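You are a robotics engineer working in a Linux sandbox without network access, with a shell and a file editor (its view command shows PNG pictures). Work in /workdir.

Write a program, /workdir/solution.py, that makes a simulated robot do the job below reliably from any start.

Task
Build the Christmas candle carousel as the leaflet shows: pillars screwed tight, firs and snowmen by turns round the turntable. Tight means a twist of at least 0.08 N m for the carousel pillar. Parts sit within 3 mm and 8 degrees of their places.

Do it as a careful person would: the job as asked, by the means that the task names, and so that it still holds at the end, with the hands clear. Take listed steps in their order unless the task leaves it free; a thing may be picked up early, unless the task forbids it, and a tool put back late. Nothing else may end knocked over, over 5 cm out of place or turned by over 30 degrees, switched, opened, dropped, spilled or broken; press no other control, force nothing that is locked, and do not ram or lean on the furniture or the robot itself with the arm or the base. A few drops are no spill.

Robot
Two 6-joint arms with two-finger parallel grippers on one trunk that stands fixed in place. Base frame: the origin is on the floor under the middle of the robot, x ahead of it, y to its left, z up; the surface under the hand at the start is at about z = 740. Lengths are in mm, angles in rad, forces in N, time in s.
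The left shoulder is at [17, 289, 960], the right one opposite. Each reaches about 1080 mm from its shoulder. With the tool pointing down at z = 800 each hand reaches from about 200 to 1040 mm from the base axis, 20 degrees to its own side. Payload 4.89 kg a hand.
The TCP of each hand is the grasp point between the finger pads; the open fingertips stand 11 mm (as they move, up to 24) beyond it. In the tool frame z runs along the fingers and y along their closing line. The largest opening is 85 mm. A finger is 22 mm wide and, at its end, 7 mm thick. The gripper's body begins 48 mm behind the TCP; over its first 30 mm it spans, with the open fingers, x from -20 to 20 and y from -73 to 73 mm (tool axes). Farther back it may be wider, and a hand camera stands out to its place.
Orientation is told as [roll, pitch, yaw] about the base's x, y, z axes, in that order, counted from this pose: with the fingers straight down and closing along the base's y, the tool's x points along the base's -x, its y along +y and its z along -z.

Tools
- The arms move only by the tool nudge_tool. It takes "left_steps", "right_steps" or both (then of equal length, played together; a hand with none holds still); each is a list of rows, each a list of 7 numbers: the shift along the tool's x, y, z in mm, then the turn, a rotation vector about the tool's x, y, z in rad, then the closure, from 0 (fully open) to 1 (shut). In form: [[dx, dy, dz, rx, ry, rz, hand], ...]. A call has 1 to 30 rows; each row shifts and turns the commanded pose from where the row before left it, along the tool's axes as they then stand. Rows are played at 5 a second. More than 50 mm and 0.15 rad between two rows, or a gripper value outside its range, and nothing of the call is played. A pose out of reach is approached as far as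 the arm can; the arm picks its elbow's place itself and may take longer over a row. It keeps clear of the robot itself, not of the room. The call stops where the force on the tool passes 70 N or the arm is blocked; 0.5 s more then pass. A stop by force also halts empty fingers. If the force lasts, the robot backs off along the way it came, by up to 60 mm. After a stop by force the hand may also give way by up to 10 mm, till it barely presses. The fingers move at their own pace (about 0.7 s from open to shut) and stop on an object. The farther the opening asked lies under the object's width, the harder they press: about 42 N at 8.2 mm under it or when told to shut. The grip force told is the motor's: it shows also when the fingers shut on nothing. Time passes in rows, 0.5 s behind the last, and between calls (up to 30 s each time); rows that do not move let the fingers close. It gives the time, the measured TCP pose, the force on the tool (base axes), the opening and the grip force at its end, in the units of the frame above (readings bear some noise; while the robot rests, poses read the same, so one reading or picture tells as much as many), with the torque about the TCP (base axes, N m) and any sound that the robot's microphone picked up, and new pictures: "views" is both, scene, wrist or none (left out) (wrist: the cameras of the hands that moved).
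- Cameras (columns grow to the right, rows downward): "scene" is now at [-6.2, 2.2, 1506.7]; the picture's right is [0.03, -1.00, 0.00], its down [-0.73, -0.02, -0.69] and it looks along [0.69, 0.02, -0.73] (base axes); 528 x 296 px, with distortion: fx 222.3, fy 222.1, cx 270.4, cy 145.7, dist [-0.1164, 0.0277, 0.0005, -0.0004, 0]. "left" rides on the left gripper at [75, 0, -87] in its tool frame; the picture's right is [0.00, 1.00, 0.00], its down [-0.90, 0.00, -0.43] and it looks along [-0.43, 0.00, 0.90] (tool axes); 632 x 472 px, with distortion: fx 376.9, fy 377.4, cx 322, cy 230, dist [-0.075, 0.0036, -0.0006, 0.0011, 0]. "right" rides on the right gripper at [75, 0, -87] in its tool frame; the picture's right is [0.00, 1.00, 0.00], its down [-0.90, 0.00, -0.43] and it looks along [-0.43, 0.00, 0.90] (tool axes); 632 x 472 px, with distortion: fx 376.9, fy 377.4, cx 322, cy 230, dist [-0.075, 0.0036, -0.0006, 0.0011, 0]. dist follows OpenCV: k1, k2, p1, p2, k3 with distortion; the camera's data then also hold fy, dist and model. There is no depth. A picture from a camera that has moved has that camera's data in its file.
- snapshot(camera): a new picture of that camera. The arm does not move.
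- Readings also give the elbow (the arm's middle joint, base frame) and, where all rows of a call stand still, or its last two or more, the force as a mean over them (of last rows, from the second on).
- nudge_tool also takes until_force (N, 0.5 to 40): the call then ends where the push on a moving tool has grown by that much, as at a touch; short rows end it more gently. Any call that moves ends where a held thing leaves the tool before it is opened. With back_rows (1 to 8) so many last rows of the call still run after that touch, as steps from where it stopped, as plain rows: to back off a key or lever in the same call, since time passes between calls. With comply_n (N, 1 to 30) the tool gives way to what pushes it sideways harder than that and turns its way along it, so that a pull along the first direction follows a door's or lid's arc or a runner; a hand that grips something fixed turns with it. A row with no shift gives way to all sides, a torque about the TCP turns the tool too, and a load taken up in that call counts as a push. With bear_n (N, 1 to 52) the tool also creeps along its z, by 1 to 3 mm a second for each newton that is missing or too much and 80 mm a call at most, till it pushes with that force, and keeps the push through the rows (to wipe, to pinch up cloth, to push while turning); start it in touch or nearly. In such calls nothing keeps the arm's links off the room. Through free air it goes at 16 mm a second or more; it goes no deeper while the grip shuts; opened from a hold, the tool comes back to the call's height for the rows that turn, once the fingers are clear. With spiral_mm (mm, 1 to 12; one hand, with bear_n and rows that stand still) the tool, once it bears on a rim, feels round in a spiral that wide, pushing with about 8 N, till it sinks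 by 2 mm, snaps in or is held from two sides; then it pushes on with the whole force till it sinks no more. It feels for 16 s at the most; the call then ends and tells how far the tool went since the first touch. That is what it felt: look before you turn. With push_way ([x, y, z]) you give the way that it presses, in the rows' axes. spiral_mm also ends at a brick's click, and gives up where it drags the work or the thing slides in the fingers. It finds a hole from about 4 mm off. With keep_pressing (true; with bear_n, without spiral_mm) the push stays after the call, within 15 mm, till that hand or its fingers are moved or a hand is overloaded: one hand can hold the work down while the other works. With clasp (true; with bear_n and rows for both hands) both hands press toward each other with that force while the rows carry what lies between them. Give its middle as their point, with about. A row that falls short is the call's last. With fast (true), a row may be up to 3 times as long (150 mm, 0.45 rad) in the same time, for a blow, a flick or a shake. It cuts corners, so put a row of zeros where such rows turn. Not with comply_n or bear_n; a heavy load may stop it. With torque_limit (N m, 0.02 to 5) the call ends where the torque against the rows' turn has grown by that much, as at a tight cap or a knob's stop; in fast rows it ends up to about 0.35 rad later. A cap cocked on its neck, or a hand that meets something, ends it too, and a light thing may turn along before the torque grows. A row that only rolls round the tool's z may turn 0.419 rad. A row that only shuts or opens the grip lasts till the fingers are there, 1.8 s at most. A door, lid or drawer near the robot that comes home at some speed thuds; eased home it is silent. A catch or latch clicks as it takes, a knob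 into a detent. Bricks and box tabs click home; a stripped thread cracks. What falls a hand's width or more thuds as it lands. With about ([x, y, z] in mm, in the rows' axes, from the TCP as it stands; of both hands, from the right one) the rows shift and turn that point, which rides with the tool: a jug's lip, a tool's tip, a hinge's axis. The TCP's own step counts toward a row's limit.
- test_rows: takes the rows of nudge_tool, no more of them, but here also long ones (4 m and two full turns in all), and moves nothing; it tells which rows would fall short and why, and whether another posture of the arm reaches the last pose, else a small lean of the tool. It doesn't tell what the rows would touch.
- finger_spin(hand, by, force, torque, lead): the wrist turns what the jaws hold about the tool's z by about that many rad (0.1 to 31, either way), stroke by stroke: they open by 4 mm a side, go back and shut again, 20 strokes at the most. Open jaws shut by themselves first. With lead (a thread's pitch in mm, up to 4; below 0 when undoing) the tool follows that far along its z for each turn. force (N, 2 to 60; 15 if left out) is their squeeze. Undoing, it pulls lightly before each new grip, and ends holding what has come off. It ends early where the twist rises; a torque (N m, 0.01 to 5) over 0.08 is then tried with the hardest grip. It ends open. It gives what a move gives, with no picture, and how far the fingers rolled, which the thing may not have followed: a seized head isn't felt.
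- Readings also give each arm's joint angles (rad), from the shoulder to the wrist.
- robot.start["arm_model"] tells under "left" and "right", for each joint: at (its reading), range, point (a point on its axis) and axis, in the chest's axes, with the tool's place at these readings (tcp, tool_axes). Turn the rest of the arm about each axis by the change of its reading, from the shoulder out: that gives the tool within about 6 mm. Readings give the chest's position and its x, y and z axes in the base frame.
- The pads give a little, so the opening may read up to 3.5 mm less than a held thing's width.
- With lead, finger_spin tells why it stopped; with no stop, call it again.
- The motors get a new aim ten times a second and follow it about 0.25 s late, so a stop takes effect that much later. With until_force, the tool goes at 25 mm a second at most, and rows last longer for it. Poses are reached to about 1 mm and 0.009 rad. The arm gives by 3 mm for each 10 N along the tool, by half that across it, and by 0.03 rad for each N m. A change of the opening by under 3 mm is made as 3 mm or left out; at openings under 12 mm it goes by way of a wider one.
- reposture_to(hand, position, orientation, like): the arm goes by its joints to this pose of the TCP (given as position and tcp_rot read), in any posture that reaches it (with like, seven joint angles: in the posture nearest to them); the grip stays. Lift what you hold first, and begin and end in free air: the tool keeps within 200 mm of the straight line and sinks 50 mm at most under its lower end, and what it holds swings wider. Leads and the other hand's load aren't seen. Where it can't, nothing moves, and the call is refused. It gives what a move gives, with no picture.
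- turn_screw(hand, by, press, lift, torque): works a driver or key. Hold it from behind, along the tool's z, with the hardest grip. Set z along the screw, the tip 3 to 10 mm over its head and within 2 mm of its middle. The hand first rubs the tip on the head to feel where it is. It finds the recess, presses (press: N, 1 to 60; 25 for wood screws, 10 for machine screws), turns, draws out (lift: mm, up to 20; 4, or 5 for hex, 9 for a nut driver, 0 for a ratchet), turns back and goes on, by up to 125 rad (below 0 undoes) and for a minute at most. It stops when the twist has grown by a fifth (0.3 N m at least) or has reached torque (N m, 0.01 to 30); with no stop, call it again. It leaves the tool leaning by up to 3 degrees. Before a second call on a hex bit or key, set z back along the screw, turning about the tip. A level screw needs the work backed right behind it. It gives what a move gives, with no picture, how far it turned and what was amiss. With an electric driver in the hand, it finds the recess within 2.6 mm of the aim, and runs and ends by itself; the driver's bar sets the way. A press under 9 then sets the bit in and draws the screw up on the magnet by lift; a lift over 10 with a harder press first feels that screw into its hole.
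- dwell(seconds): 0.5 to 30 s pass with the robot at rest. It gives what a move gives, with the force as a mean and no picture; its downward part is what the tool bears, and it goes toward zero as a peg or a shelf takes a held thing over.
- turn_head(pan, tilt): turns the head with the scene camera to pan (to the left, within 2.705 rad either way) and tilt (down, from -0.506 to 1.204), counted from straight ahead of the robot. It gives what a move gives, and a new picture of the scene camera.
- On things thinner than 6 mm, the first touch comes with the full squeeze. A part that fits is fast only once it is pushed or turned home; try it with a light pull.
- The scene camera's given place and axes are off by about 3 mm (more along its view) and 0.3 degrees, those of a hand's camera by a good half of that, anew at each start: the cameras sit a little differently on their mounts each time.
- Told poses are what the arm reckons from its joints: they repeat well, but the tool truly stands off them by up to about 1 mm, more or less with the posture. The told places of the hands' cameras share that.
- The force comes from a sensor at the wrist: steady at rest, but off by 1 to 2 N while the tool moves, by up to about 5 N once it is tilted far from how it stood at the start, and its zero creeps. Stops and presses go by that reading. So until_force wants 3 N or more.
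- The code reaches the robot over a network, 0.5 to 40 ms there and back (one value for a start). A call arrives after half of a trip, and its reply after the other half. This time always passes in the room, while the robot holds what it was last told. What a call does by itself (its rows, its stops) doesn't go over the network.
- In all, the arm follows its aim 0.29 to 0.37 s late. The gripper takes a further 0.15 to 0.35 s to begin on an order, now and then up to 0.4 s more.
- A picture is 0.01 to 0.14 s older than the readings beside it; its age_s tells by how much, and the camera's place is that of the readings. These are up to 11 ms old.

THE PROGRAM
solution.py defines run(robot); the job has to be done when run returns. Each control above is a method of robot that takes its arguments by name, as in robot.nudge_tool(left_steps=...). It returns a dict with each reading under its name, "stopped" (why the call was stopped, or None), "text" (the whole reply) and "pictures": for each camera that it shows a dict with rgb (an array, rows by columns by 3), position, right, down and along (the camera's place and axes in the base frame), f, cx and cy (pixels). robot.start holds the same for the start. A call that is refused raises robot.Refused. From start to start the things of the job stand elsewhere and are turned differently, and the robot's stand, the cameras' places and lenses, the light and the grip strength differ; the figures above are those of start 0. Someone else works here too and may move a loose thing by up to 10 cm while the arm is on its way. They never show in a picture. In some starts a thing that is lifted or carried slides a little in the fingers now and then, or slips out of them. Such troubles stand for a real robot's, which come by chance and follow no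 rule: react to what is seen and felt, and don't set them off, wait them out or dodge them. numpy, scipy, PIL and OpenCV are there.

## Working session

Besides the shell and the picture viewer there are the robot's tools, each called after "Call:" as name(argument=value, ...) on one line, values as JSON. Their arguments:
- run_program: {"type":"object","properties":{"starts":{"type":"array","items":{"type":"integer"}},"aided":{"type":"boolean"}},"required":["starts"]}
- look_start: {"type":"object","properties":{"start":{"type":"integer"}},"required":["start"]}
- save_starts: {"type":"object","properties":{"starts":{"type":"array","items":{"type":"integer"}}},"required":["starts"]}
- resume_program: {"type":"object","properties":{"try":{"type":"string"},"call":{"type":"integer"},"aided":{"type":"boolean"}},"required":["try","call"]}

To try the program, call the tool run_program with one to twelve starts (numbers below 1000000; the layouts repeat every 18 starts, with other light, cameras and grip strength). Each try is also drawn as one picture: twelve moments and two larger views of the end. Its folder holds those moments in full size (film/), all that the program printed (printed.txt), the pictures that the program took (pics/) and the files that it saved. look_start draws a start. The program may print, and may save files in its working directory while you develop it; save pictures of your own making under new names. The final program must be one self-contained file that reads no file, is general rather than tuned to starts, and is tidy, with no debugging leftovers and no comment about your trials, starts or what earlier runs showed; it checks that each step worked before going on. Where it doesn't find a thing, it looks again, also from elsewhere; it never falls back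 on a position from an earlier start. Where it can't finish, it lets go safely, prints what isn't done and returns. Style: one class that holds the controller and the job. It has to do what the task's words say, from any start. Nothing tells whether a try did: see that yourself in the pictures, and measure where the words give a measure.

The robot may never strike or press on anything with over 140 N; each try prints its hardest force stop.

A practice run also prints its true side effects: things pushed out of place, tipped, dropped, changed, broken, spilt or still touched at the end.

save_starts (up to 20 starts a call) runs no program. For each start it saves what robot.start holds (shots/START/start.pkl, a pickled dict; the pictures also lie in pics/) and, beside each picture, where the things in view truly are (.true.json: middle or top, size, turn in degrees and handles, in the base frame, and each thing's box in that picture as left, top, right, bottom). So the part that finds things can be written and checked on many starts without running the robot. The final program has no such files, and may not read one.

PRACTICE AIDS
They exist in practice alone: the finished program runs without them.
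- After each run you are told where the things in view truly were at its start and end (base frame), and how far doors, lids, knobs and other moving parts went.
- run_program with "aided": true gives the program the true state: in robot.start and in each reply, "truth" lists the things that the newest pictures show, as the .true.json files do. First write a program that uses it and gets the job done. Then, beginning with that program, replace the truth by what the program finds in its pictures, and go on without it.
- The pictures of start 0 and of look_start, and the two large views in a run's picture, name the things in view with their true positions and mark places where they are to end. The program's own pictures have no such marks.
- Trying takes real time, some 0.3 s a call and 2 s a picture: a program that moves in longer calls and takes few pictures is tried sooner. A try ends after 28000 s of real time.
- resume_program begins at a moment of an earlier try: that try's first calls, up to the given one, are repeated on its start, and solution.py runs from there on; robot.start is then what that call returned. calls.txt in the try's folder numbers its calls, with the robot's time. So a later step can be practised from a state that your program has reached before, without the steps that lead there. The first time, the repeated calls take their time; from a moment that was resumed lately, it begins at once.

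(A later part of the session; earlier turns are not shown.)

Call:
run_program(starts=[0], aided=true)

```text
start 0: the program ran to its end; ended at 37 s after 25 calls; force stops 0; side effects: none; picture: runs/002_start0/film.png
truly, at the start (base frame, mm): carousel base middle [713.0, -68.0, 755.0], turned -105.0 degrees; finial middle [849.0, 279.0, 754.0], turned -177.0 degrees; finial middle [870.0, -87.0, 754.0], turned 179.0 degrees; carousel turntable middle [820.0, -277.0, 835.0], turned 59.0 degrees; wooden fir middle [658.0, -225.0, 768.0], turned 178.0 degrees; wooden snowman middle [540.0, 68.0, 767.0], turned -154.0 degrees; wooden fir middle [639.0, -362.0, 768.0], turned -145.0 degrees; wooden snowman middle [665.0, -312.0, 767.0], turned -125.0 degrees; carousel bridge middle [560.0, -93.0, 746.0], turned -81.0 degrees; fan wheel middle [647.0, 215.0, 760.0], turned -32.0 degrees; short candle middle [612.0, -253.0, 771.0], turned 57.0 degrees; short candle middle [483.0, -312.0, 771.0], turned -29.0 degrees; short candle middle [545.0, -300.0, 775.0], turned -90.0 degrees; short candle middle [566.0, -406.0, 771.0], turned 83.0 degrees; carousel pillar middle [819.0, 122.0, 814.0], turned -89.0 degrees; carousel pillar middle [867.0, 177.0, 814.0], turned -54.0 degrees
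truly, at the end (base frame, mm): carousel base middle [713.0, -68.0, 755.0], turned -105.0 degrees; finial middle [849.0, 279.0, 754.0], turned -177.0 degrees; finial middle [870.0, -87.0, 754.0], turned 179.0 degrees; carousel turntable middle [820.0, -277.0, 835.0], turned 59.0 degrees; wooden fir middle [658.0, -225.0, 768.0], turned 178.0 degrees; wooden snowman middle [540.0, 68.0, 767.0], turned -154.0 degrees; wooden fir middle [639.0, -362.0, 768.0], turned -145.0 degrees; wooden snowman middle [665.0, -312.0, 767.0], turned -125.0 degrees; carousel bridge middle [560.0, -93.0, 746.0], turned -81.0 degrees; fan wheel middle [647.0, 215.0, 760.0], turned -32.0 degrees; short candle middle [612.0, -253.0, 771.0], turned 57.0 degrees; short candle middle [483.0, -312.0, 771.0], turned -29.0 degrees; short candle middle [545.0, -300.0, 775.0], turned -90.0 degrees; short candle middle [566.0, -406.0, 771.0], turned 83.0 degrees; carousel pillar middle [819.0, 122.0, 814.0], turned -89.0 degrees; carousel pillar middle [867.0, 177.0, 814.0], turned -54.0 degrees
.2, -19.2, 929.6] [-0.003, -0.794, 0.003] None F [2.2, -1.4, -0.8] w 85.3 t 8.0
right to [ 850 -120  930] [ 0.  -0.8  0. ] -> [850.6, -120.6, 930.2] [0.0, -0.81, 0.005] None F [1.9, 0.9, -1.1] w 85.3 t 9.2
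right to [850 -20 870] [ 0.  -0.8  0. ] -> [849.7, -20.1, 869.8] [-0.004, -0.796, 0.004] None F [1.9, -0.4, -0.4] w 85.3 t 10.5
right to [ 850 -120  870] [ 0.  -0.8  0. ] -> [849.8, -119.2, 869.7] [0.0, -0.799, -0.004] None F [2.3, 0.0, -0.9] w 85.3 t 11.8
right to [700 -68 870] [0 0 0] -> [699.3, -68.5, 870.3] [0.003, -0.004, 0.002] None F [0.4, -0.4, -0.5] w 85.3 t 13.8
right to [700 -68 830] [0 0 0] -> [699.8, -68.7, 830.1] [0.004, 0.005, 0.001] None F [-0.2, 0.2, 0.9] w 85.3 t 14.7
right to [560 -93 820] [0 0 0] -> [560.5, -92.9, 819.8] [-0.002, -0.005, 0.0] None F [0.3, 0.1, -0.3] w 85.3 t 16.1
right to [ 545 -300  850] [0 0 0] -> [544.3, -299.5, 850.2] [0.0, 0.002, 0.002] None F [0.4, -0.1, -0.1] w 85.3 t 17.8
right to [ 640 -290  850] [0 0 0] -> [640.5, -290.7, 850.0] [-0.003, 0.007, 0.002] None F [0.4, 1.0, 0.1] w 85.3 t 19.1
right to [ 760 -277  860] [ 0.  -0.3  0. ] -> [759.8, -277.4, 860.5] [-0.003, -0.299, -0.003] None F [0.8, 0.0, -0.4] w 85.3 t 20.4
right to [ 700 -277  900] [ 0.  -0.7  0. ] -> [700.0, -276.8, 899.7] [0.005, -0.707, -0.007] None F [1.2, -0.2, -0.7] w 85.3 t 21.6
right to [ 700 -277 1000] [0 0 0] -> [700.3, -276.7, 1000.5] [-0.002, 0.0, 0.002] None F [0.7, 0.1, -0.3] w 85.3 t 23.5
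right to [ 820 -277 1000] [0 0 0] -> [819.6, -277.4, 999.7] [-0.002, 0.004, 0.002] None F [0.9, 0.0, -0.5] w 85.3 t 24.8
left to [640 215 840] [0 0 0] -> [638.8, 214.8, 840.1] [0.002, 0.002, 0.0] None F [-0.6, -0.7, 0.3] w 85.3 t 26.8
left to [600 215 840] [ 0.  -0.6  0. ] -> [600.6, 214.8, 839.8] [-0.009, -0.599, 0.003] None F [-0.2, 0.6, 1.7] w 85.3 t 28.5
left to [740 140 880] [ 0.  -0.7  0. ] -> [739.8, 140.7, 879.0] [0.008, -0.693, -0.002] None F [-0.5, 0.0, 2.2] w 85.3 t 30.0
left to [740 140 960] [0 0 0] -> [740.0, 139.9, 960.4] [0.002, -0.009, 0.001] None F [-0.7, 0.1, 0.0] w 85.3 t 31.6
left to [819 122 950] [0 0 0] -> [818.4, 121.8, 950.2] [0.002, 0.002, 0.002] None F [-0.8, -0.2, 0.6] w 85.3 t 32.7
left to [849 279 950] [0 0 0] -> [849.6, 278.5, 948.8] [-0.003, 0.0, 0.0] None F [-1.0, -0.7, 0.7] w 85.3 t 34.2
left to [849 279 810] [0 0 0] -> [849.2, 278.6, 809.8] [-0.002, 0.0, 0.0] None F [-0.6, -0.2, 0.0] w 85.3 t 35.6
left to [ 849  279 1000] [0 0 0] -> [849.4, 279.1, 999.2] [-0.002, -0.001, 0.0] None F [-0.5, 0.2, -0.1] w 85.3 t 37.3
```

```bash
cd /workdir; ls -R runs/002_start0; head -c 6000 runs/002_start0/printed.txt; cat runs/002_start0/calls.txt | head -30
```

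```text
runs/002_start0:
calls.txt
film
film.png
pics
printed.txt
solution.py

runs/002_start0/film:
00_0s.png
01_5s.png
02_5s.png
03_11s.png
04_16s.png
05_22s.png
06_22s.png
07_27s.png
08_33s.png
09_37s.png
10_37s.png
11_37s.png

runs/002_start0/pics:
000_left.json
000_left.png
000_right.json
000_right.png
000_scene.json
000_scene.png
002_right.json
002_right.png
003_right.json
003_right.png
005_right.json
005_right.png
006_right.json
006_right.png
007_right.json
007_right.png
008_right.json
008_right.png
010_right.json
010_right.png
011_right.json
011_right.png
012_right.json
012_right.png
013_right.json
013_right.png
015_right.json
015_right.png
016_right.json
016_right.png
017_right.json
017_right.png
018_right.json
018_right.png
021_right.json
021_right.png
022_left.json
022_left.png
024_left.json
024_left.png
025_left.json
025_left.png
027_left.json
027_left.png
030_left.json
030_left.png
031_scene.json
031_scene.png
[{'name': 'carousel base', 'centre': [713.0, -68.0, 755.0], 'size': [184.0, 184.0, 31.0], 'yaw': -105.0, 'tilt': 0, 'foot_top_z': [740.0, 771.0]}, {'name': 'finial', 'centre': [849.0, 279.0, 754.0], 'size': [20.0, 20.0, 29.0], 'yaw': -177.0, 'tilt': 0, 'foot_top_z': [740.0, 769.0]}, {'name': 'finial', 'centre': [870.0, -87.0, 754.0], 'size': [20.0, 20.0, 29.0], 'yaw': 179.0, 'tilt': 0, 'foot_top_z': [740.0, 769.0]}, {'name': 'carousel turntable', 'centre': [820.0, -277.0, 835.0], 'size': [92.0, 92.0, 190.0], 'yaw': 59.0, 'tilt': 0, 'foot_top_z': [740.0, 930.0]}, {'name': 'wooden fir', 'centre': [658.0, -225.0, 768.0], 'size': [24.0, 24.0, 56.0], 'yaw': 178.0, 'tilt': 0, 'foot_top_z': [740.0, 796.0]}, {'name': 'wooden snowman', 'centre': [540.0, 68.0, 767.0], 'size': [22.0, 22.0, 54.0], 'yaw': -154.0, 'tilt': 0, 'foot_top_z': [740.0, 794.0]}, {'name': 'wooden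 fir', 'centre': [639.0, -362.0, 768.0], 'size': [24.0, 24.0, 56.0], 'yaw': -145.0, 'tilt': 0, 'foot_top_z': [740.0, 796.0]}, {'name': 'wooden snowman', 'centre': [665.0, -312.0, 767.0], 'size': [22.0, 22.0, 54.0], 'yaw': -125.0, 'tilt': 0, 'foot_top_z': [740.0, 794.0]}, {'name': 'carousel bridge', 'centre': [560.0, -93.0, 746.0], 'size': [164.0, 24.0, 12.0], 'yaw': -81.0, 'tilt': 0, 'foot_top_z': [740.0, 752.0]}, {'name': 'fan wheel', 'centre': [647.0, 215.0, 760.0], 'size': [154.0, 154.0, 40.0], 'yaw': -32.0, 'tilt': 0, 'foot_top_z': [740.0, 780.0]}, {'name': 'short candle', 'centre': [612.0, -253.0, 771.0], 'size': [16.0, 16.0, 62.0], 'yaw': 57.0, 'tilt': 0, 'foot_top_z': [740.0, 802.0]}, {'name': 'short candle', 'centre': [483.0, -312.0, 771.0], 'size': [16.0, 16.0, 62.0], 'yaw': -29.0, 'tilt': 0, 'foot_top_z': [740.0, 802.0]}, {'name': 'short candle', 'centre': [545.0, -300.0, 775.0], 'size': [16.0, 16.0, 62.0], 'yaw': -90.0, 'tilt': 0, 'foot_top_z': [744.0, 806.0]}, {'name': 'short candle', 'centre': [566.0, -406.0, 771.0], 'size': [16.0, 16.0, 62.0], 'yaw': 83.0, 'tilt': 0, 'foot_top_z': [740.0, 802.0]}, {'name': 'carousel pillar', 'centre': [819.0, 122.0, 814.0], 'size': [25.0, 25.0, 149.0], 'yaw': -89.0, 'tilt': 0, 'foot_top_z': [740.0, 889.0]}, {'name': 'carousel pillar', 'centre': [867.0, 177.0, 814.0], 'size': [25.0, 25.0, 149.0], 'yaw': -54.0, 'tilt': 0, 'foot_top_z': [740.0, 889.0]}]
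left to [ 548  350 1067] [0 0 0] -> [548.0, 350.7, 1067.1] [-0.004, -0.002, 0.0] None F [-0.9, 0.0, -0.2] w 85.3 t 1.9
right to [ 700  -90 1050] [ 0.  -0.6  0. ] -> [700.4, -90.1, 1050.3] [-0.004, -0.599, 0.0] None F [1.0, 0.1, -0.3] w 85.3 t 3.8
t: 3.8
left_position: [547.8, 350.7, 1067.1]
left_tcp_rot: [0.0, -0.002, 0.0]
left_force: [-0.7, -0.1, 0.3]
left_ft_torque: [0.01, -0.12, -0.01]
left_width: 85.3
left_grip_force: 0.1
left_joint angles: [-0.134, -0.024, 0.0, 1.791, 1.766, 1.571, -0.134]
left_elbow: [50.0, 412.0, 1385.2]
right_position: [700.4, -90.1, 1050.3]
right_tcp_rot: [-0.004, -0.599, 0.0]
right_force: [1.0, 0.1, -0.3]
right_ft_torque: [-0.01, 0.02, -0.03]
right_width: 85.3
right_grip_force: 0.1
right_joint angles: [0.356, 0.353, 0.0, 1.646, 2.566, 1.772, 0.298]
right_elbow: [195.1, -362.1, 1358.9]
right joints allow a turn about the tool's z of: [2.618, -3.316]
chest position: [-0.2, -0.1, 960.0]
chest axes: [[1.0, 0.0, 0.0], [0.0, 1.0, 0.0], [0.0, 0.0, 1.0]]
head pan, tilt: [0.028, 0.815]
dict_keys(['stopped', 'text', 't', 'left_position', 'left_tcp_rot', 'left_force', 'left_ft_torque', 'left_width', 'left_grip_force', 'left_joint angles', 'left_elbow', 'right_position', 'right_tcp_rot', 'right_force', 'right_ft_torque', 'right_width', 'right_grip_force', 'right_joint angles', 'right_elbow', "right joints allow a turn about the tool's z of", 'chest position', 'chest axes', 'head pan, tilt', 'truth', 'pictures'])
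right to [ 800  -20 1000] [ 0.  -0.8  0. ] -> [799.7, -20.0, 1000.2] [0.002, -0.799, -0.003] None F [1.8, -0.3, -1.1] w 85.3 t 5.0
right to [ 800 -160 1000] [ 0.  -0.8  0. ] -> [799.8, -160.0, 999.5] [0.005, -0.803, -0.004] None F [1.8, -0.6, -1.0] w 85.3 t 6.5
right to [850 -20 930] [ 0.  -0.8  0. ] -> [850.2, -19.2, 929.6] [-0.003, -0.794, 0.003] None F [2.2, -1.4, -0.8] w 85.3 t 8.0
right to [ 850 -120  930] [ 0.  -0.8  0. ] -> [850.6, -120.6, 930.2] [0.0, -0.81, 0.005] None F [1.9, 0.9, -1.1] w 85.3 t 9.2
right to [850 -20 870] [ 0.  -0.8  0. ] -> [849.7, -20.1, 869.8] [-0.004, -0.796, 0.004] None F [1.9, -0.4, -0.4] w 85.3 t 10.5
right to [ 850 -120  870] [ 0.  -0.8  0. ] -> [849.8, -119.2, 869.7] [0.0, -0.799, -0.004] None F [2.3, 0.0, -0.9] w 85.3 t 11.8
right to [700 -68 870] [0 0 0] -> [699.3, -68.5, 870.3] [0.003, -0.004, 0.002] None F [0.4, -0.4, -0.5] w 85.3 t 13.8
right to [700 -68 830] [0 0 0] -> [699.8, -68.7, 830.1] [0.004, 0.005, 0.001] None F [-0.2, 0.2, 0.9] w 85.3 t 14.7
right to [560 -93 820] [0 0 0] -> [560.5, -92.9, 819.8] [-0.002, -0.005, 0.0] None F [0.3, 0.1, -0.3] w 85.3 t 16.1
right to [ 545 -300  850] [0 0 0] -> [544.3, -299.5, 850.2] [0.0, 0.002, 0.002] None F [0.4, -0.1, -0.1] w 85.3 t 17.8
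right to [ 640 -290  850] [0 0 0] -> [640.5, -290.7, 850.0] [-0.003, 0.007, 0.002] None F [0.4, 1.0, 0.1] w 85.3 t 19.1
right to [ 760 -277  860] [ 0.  -0.3  0. ] -> [759.8, -277.4, 860.5] [-0.003, -0.299, -0.003] None F [0.8, 0.0, -0.4] w 85.3 t 20.4
right to [ 700 -277  900] [ 0.  -0.7  0. ] -> [700.0, -276.8, 899.7] [0.005, -0.707, -0.007] None F [1.2, -0.2, -0.7] w 85.3 t 21.6
right to [ 700 -277 1000] [0 0 0] -> [700.3, -276.7, 1000.5] [-0.002, 0.0, 0.002] None F [0.7, 0.1, -0.3] w 85.3 t 23.5
right to [ 820 -277 1000] [0 0 0] -> [819.6, -277.4, 999.7] [-0.002, 0.004, 0.002] None F [0.9, 0.0, -0.5] w 85.3 t 24.8
left to [640 215 840] [0 0 0] -> [638.8, 214.8, 840.1] [0.002, 0.002, 0.0] None F [-0.6, -0.7, 0.3] w 85.3 t 26.8
left to [600 215 840] [ 0.  -0.6  0. ] -> [600.6, 214.8, 839.8] [-0.009, -0.599, 0.003] None F [-0.2, 0.6, 1.7] w 85.3 t 28.5
left to [740 140 880] [ 0.  -0.7  0. ] -> [739.8, 140.7, 879.0] [0.008, -0.693, -0.002] None F [-0.5, 0.0, 2.2] w 85.3 t 30.0
left to [740 140 960] [0 01 1.9 s nudge_tool
2 3.8 s nudge_tool
3 5.0 s nudge_tool
4 6.5 s nudge_tool
5 8.0 s nudge_tool
6 9.2 s nudge_tool
7 10.5 s nudge_tool
8 11.8 s nudge_tool
9 13.8 s nudge_tool
10 14.7 s nudge_tool
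11 16.1 s nudge_tool
12 17.8 s nudge_tool
13 19.1 s nudge_tool
14 20.4 s nudge_tool
15 21.6 s nudge_tool
16 23.5 s nudge_tool
17 24.8 s nudge_tool
18 26.8 s nudge_tool
19 28.5 s nudge_tool
20 30.0 s nudge_tool
21 31.6 s nudge_tool
22 32.7 s nudge_tool
23 34.2 s nudge_tool
24 35.6 s nudge_tool
25 37.3 s nudge_tool
```

View /workdir/runs/002_start0/film.png

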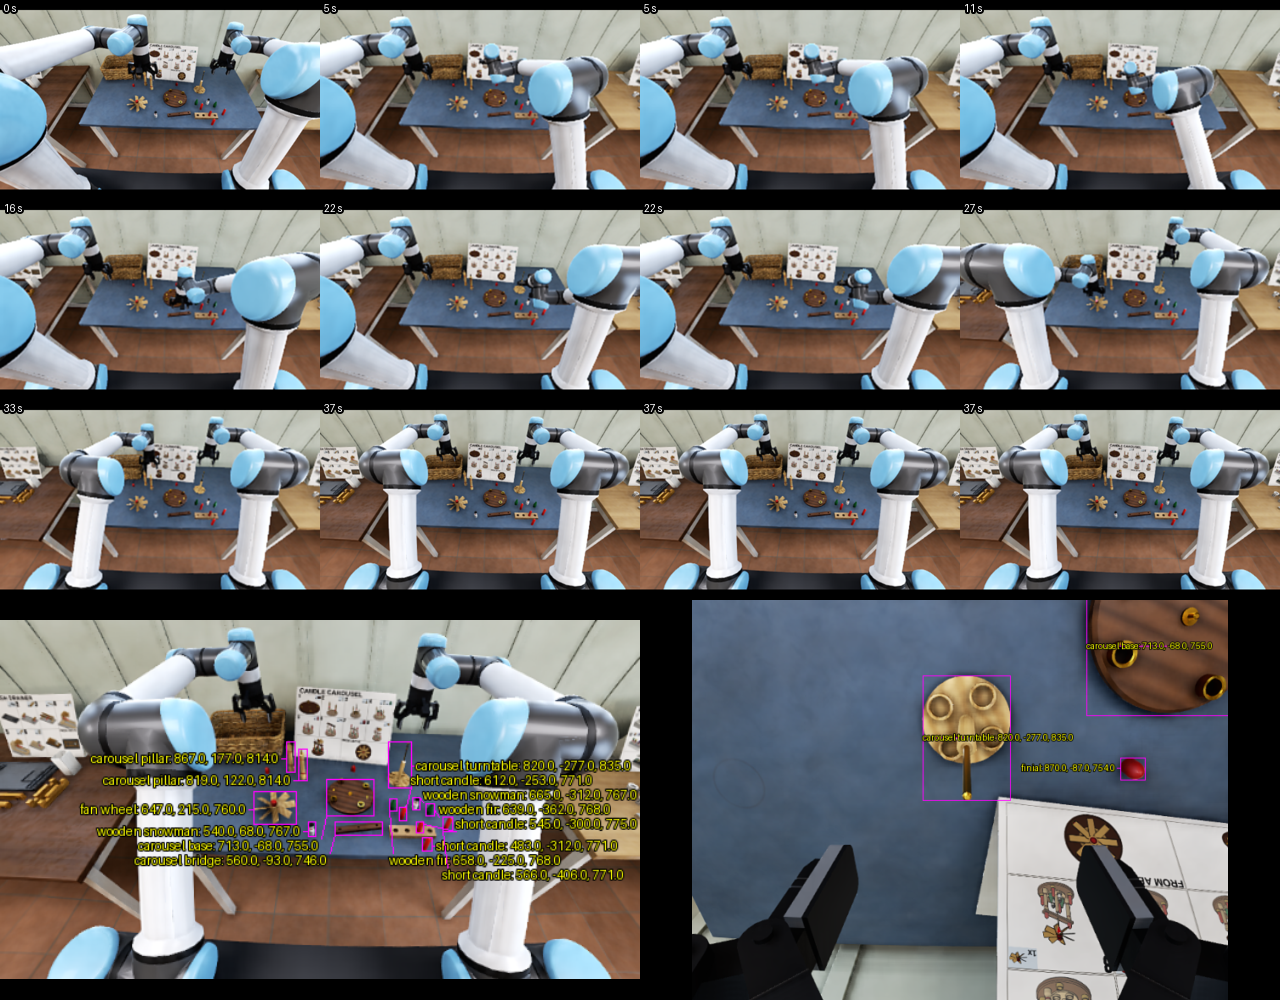

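```bash
cd /workdir; cat > dev/mo.py <<'E'
import sys, numpy as np, cv2
# usage: mo.py out cols scale rot files...
out=sys.argv[1]; cols=int(sys.argv[2]); sc=float(sys.argv[3]); rot=int(sys.argv[4])
ims=[]
for f in sys.argv[5:]:
    im=cv2.imread(f)
    if rot: im=im[::-1,::-1].copy()
    if im.shape[:2]!=(472,632):
        c=np.zeros((472,632,3),np.uint8); k=min(632/im.shape[1],472/im.shape[0]); im=cv2.resize(im,None,fx=k,fy=k); c[:im.shape[0],:im.shape[1]]=im[:472,:632]; im=c
    im=cv2.resize(im,None,fx=sc,fy=sc,interpolation=cv2.INTER_CUBIC if sc>1 else cv2.INTER_AREA)
    cv2.putText(im,f.split('/')[-1][:-4],(5,20),0,.6,(0,255,255),2)
    ims.append(im)
while len(ims)%cols: ims.append(np.zeros_like(ims[0]))
cv2.imwrite(out,np.vstack([np.hstack(ims[i:i+cols]) for i in range(0,len(ims),cols)]))
E
cd runs/002_start0/pics; python3 /workdir/dev/mo.py /workdir/dev/o.png 2 1.5 1 003_right.png 005_right.png 006_right.png 007_right.png; python3 /workdir/dev/mo.py /workdir/dev/o2.png 2 1.5 1 008_right.png 010_right.png 011_right.png 012_right.png
```

```text
(no output)
```

View /workdir/dev/o.png

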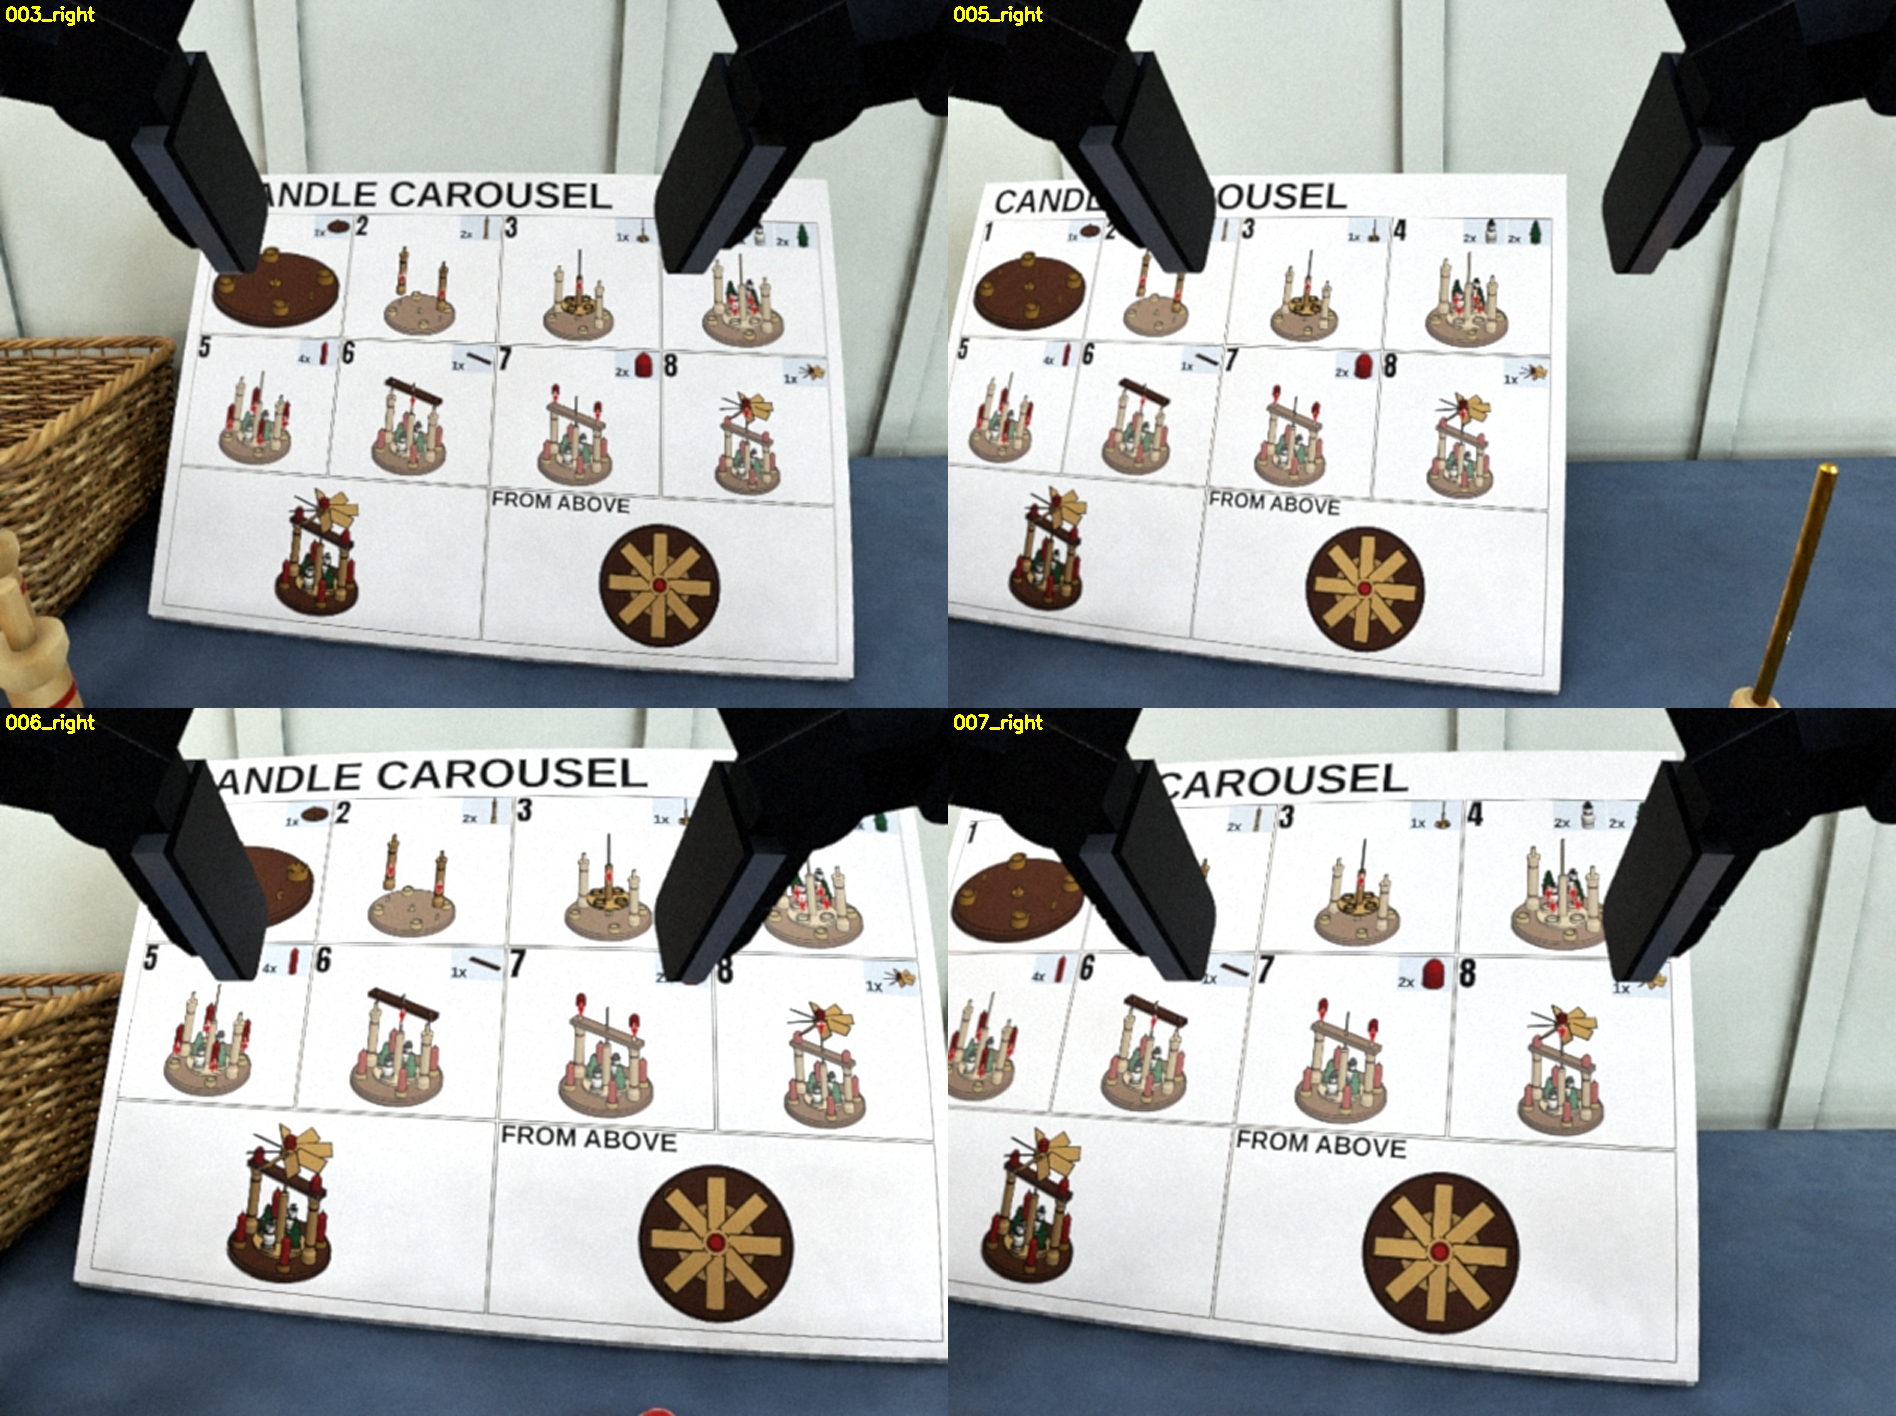

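View /workdir/dev/o2.png

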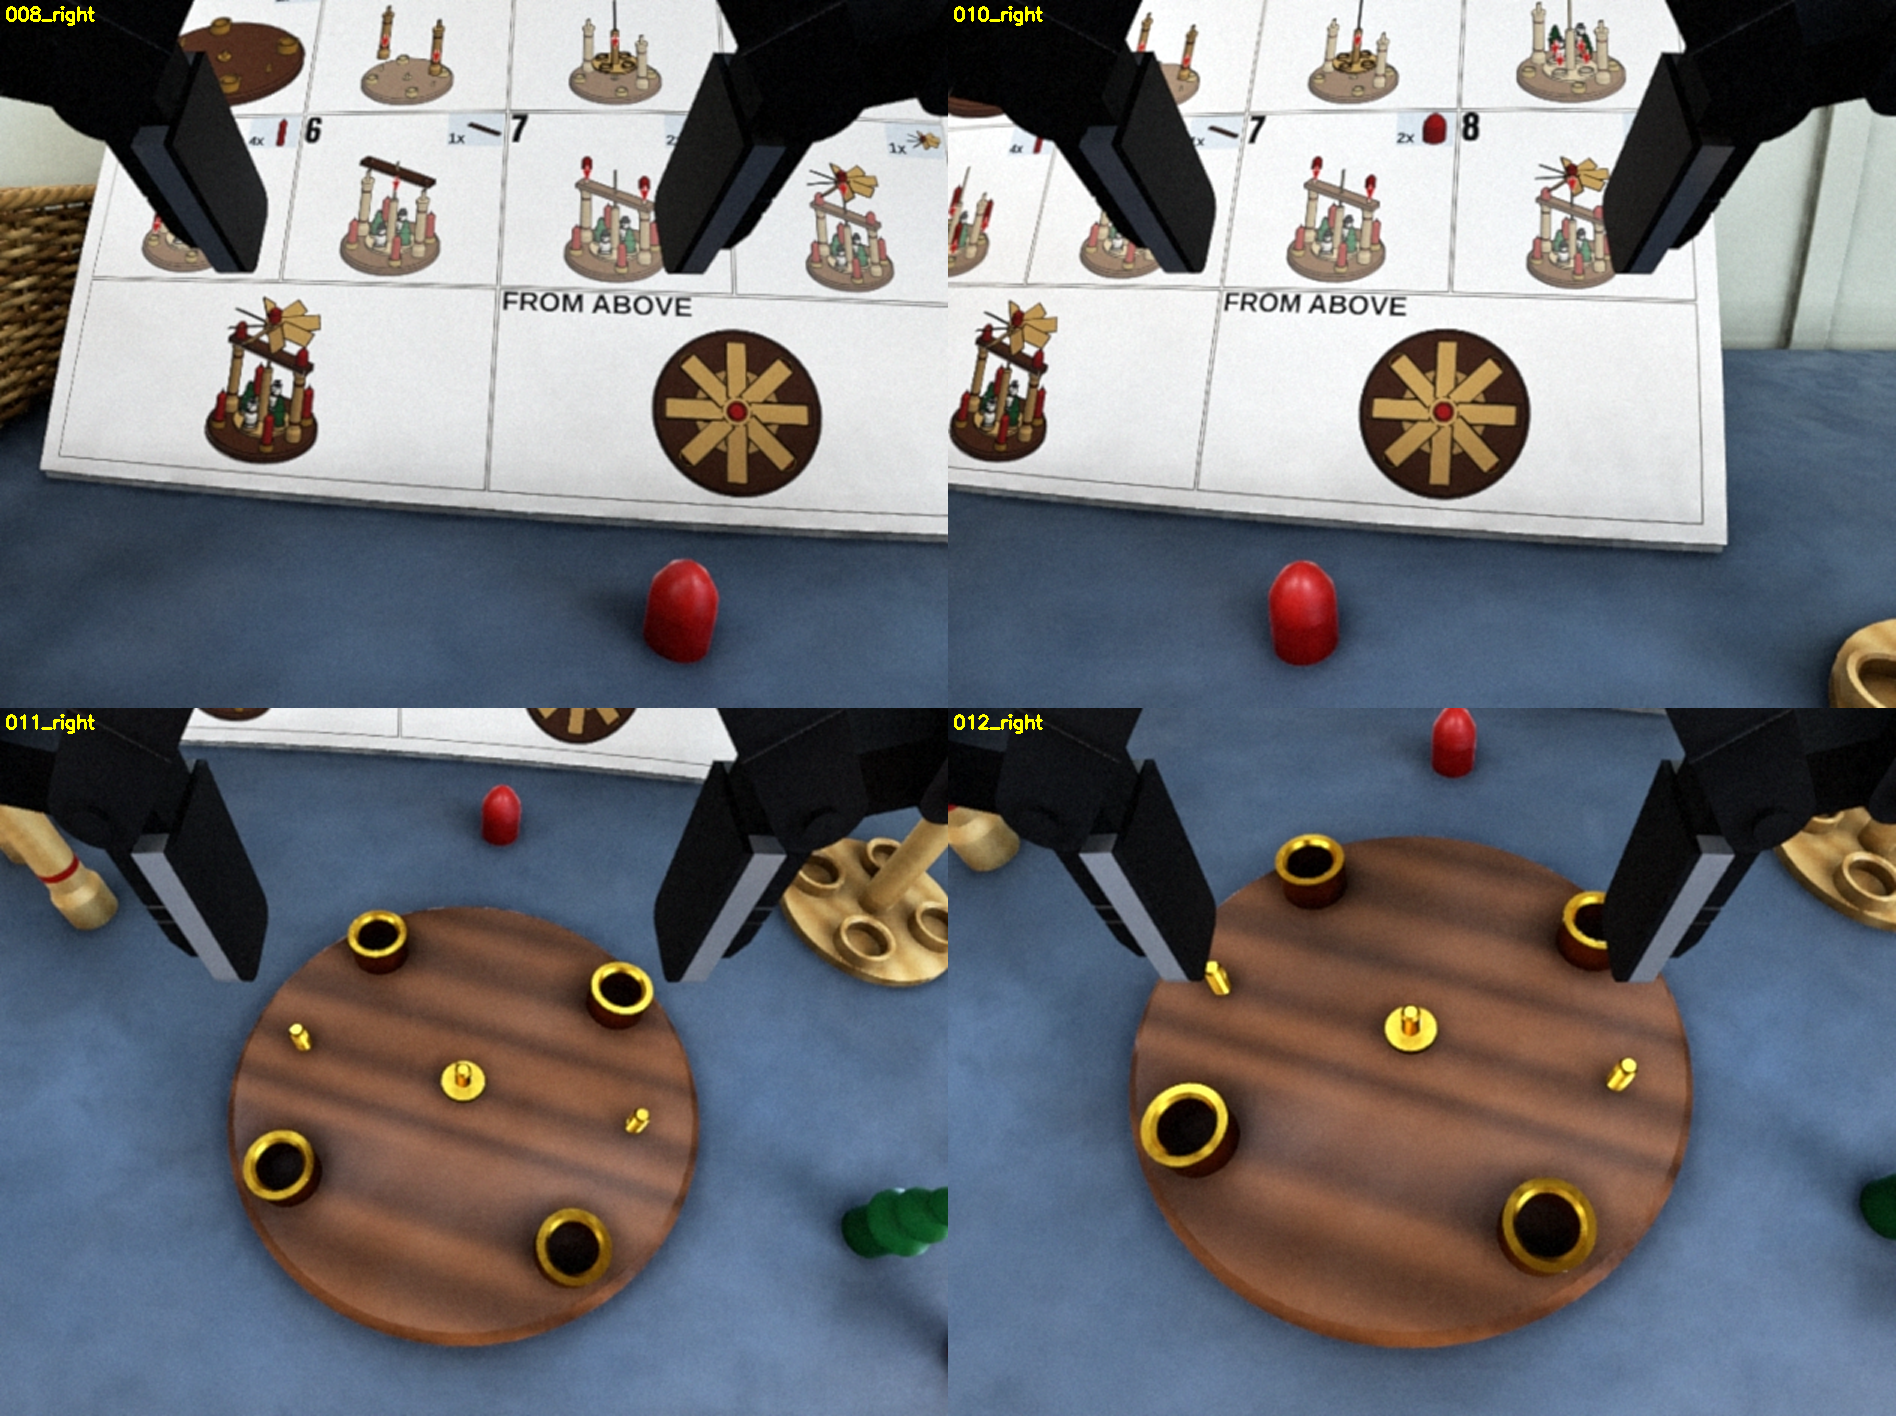

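```bash
cd /workdir/runs/002_start0/pics; python3 /workdir/dev/mo.py /workdir/dev/o.png 2 1.5 1 013_right.png 015_right.png 016_right.png 017_right.png 018_right.png 021_right.png; python3 /workdir/dev/mo.py /workdir/dev/o2.png 2 1.5 1 022_left.png 024_left.png 025_left.png 027_left.png 030_left.png 002_right.png
```

```text
(no output)
```

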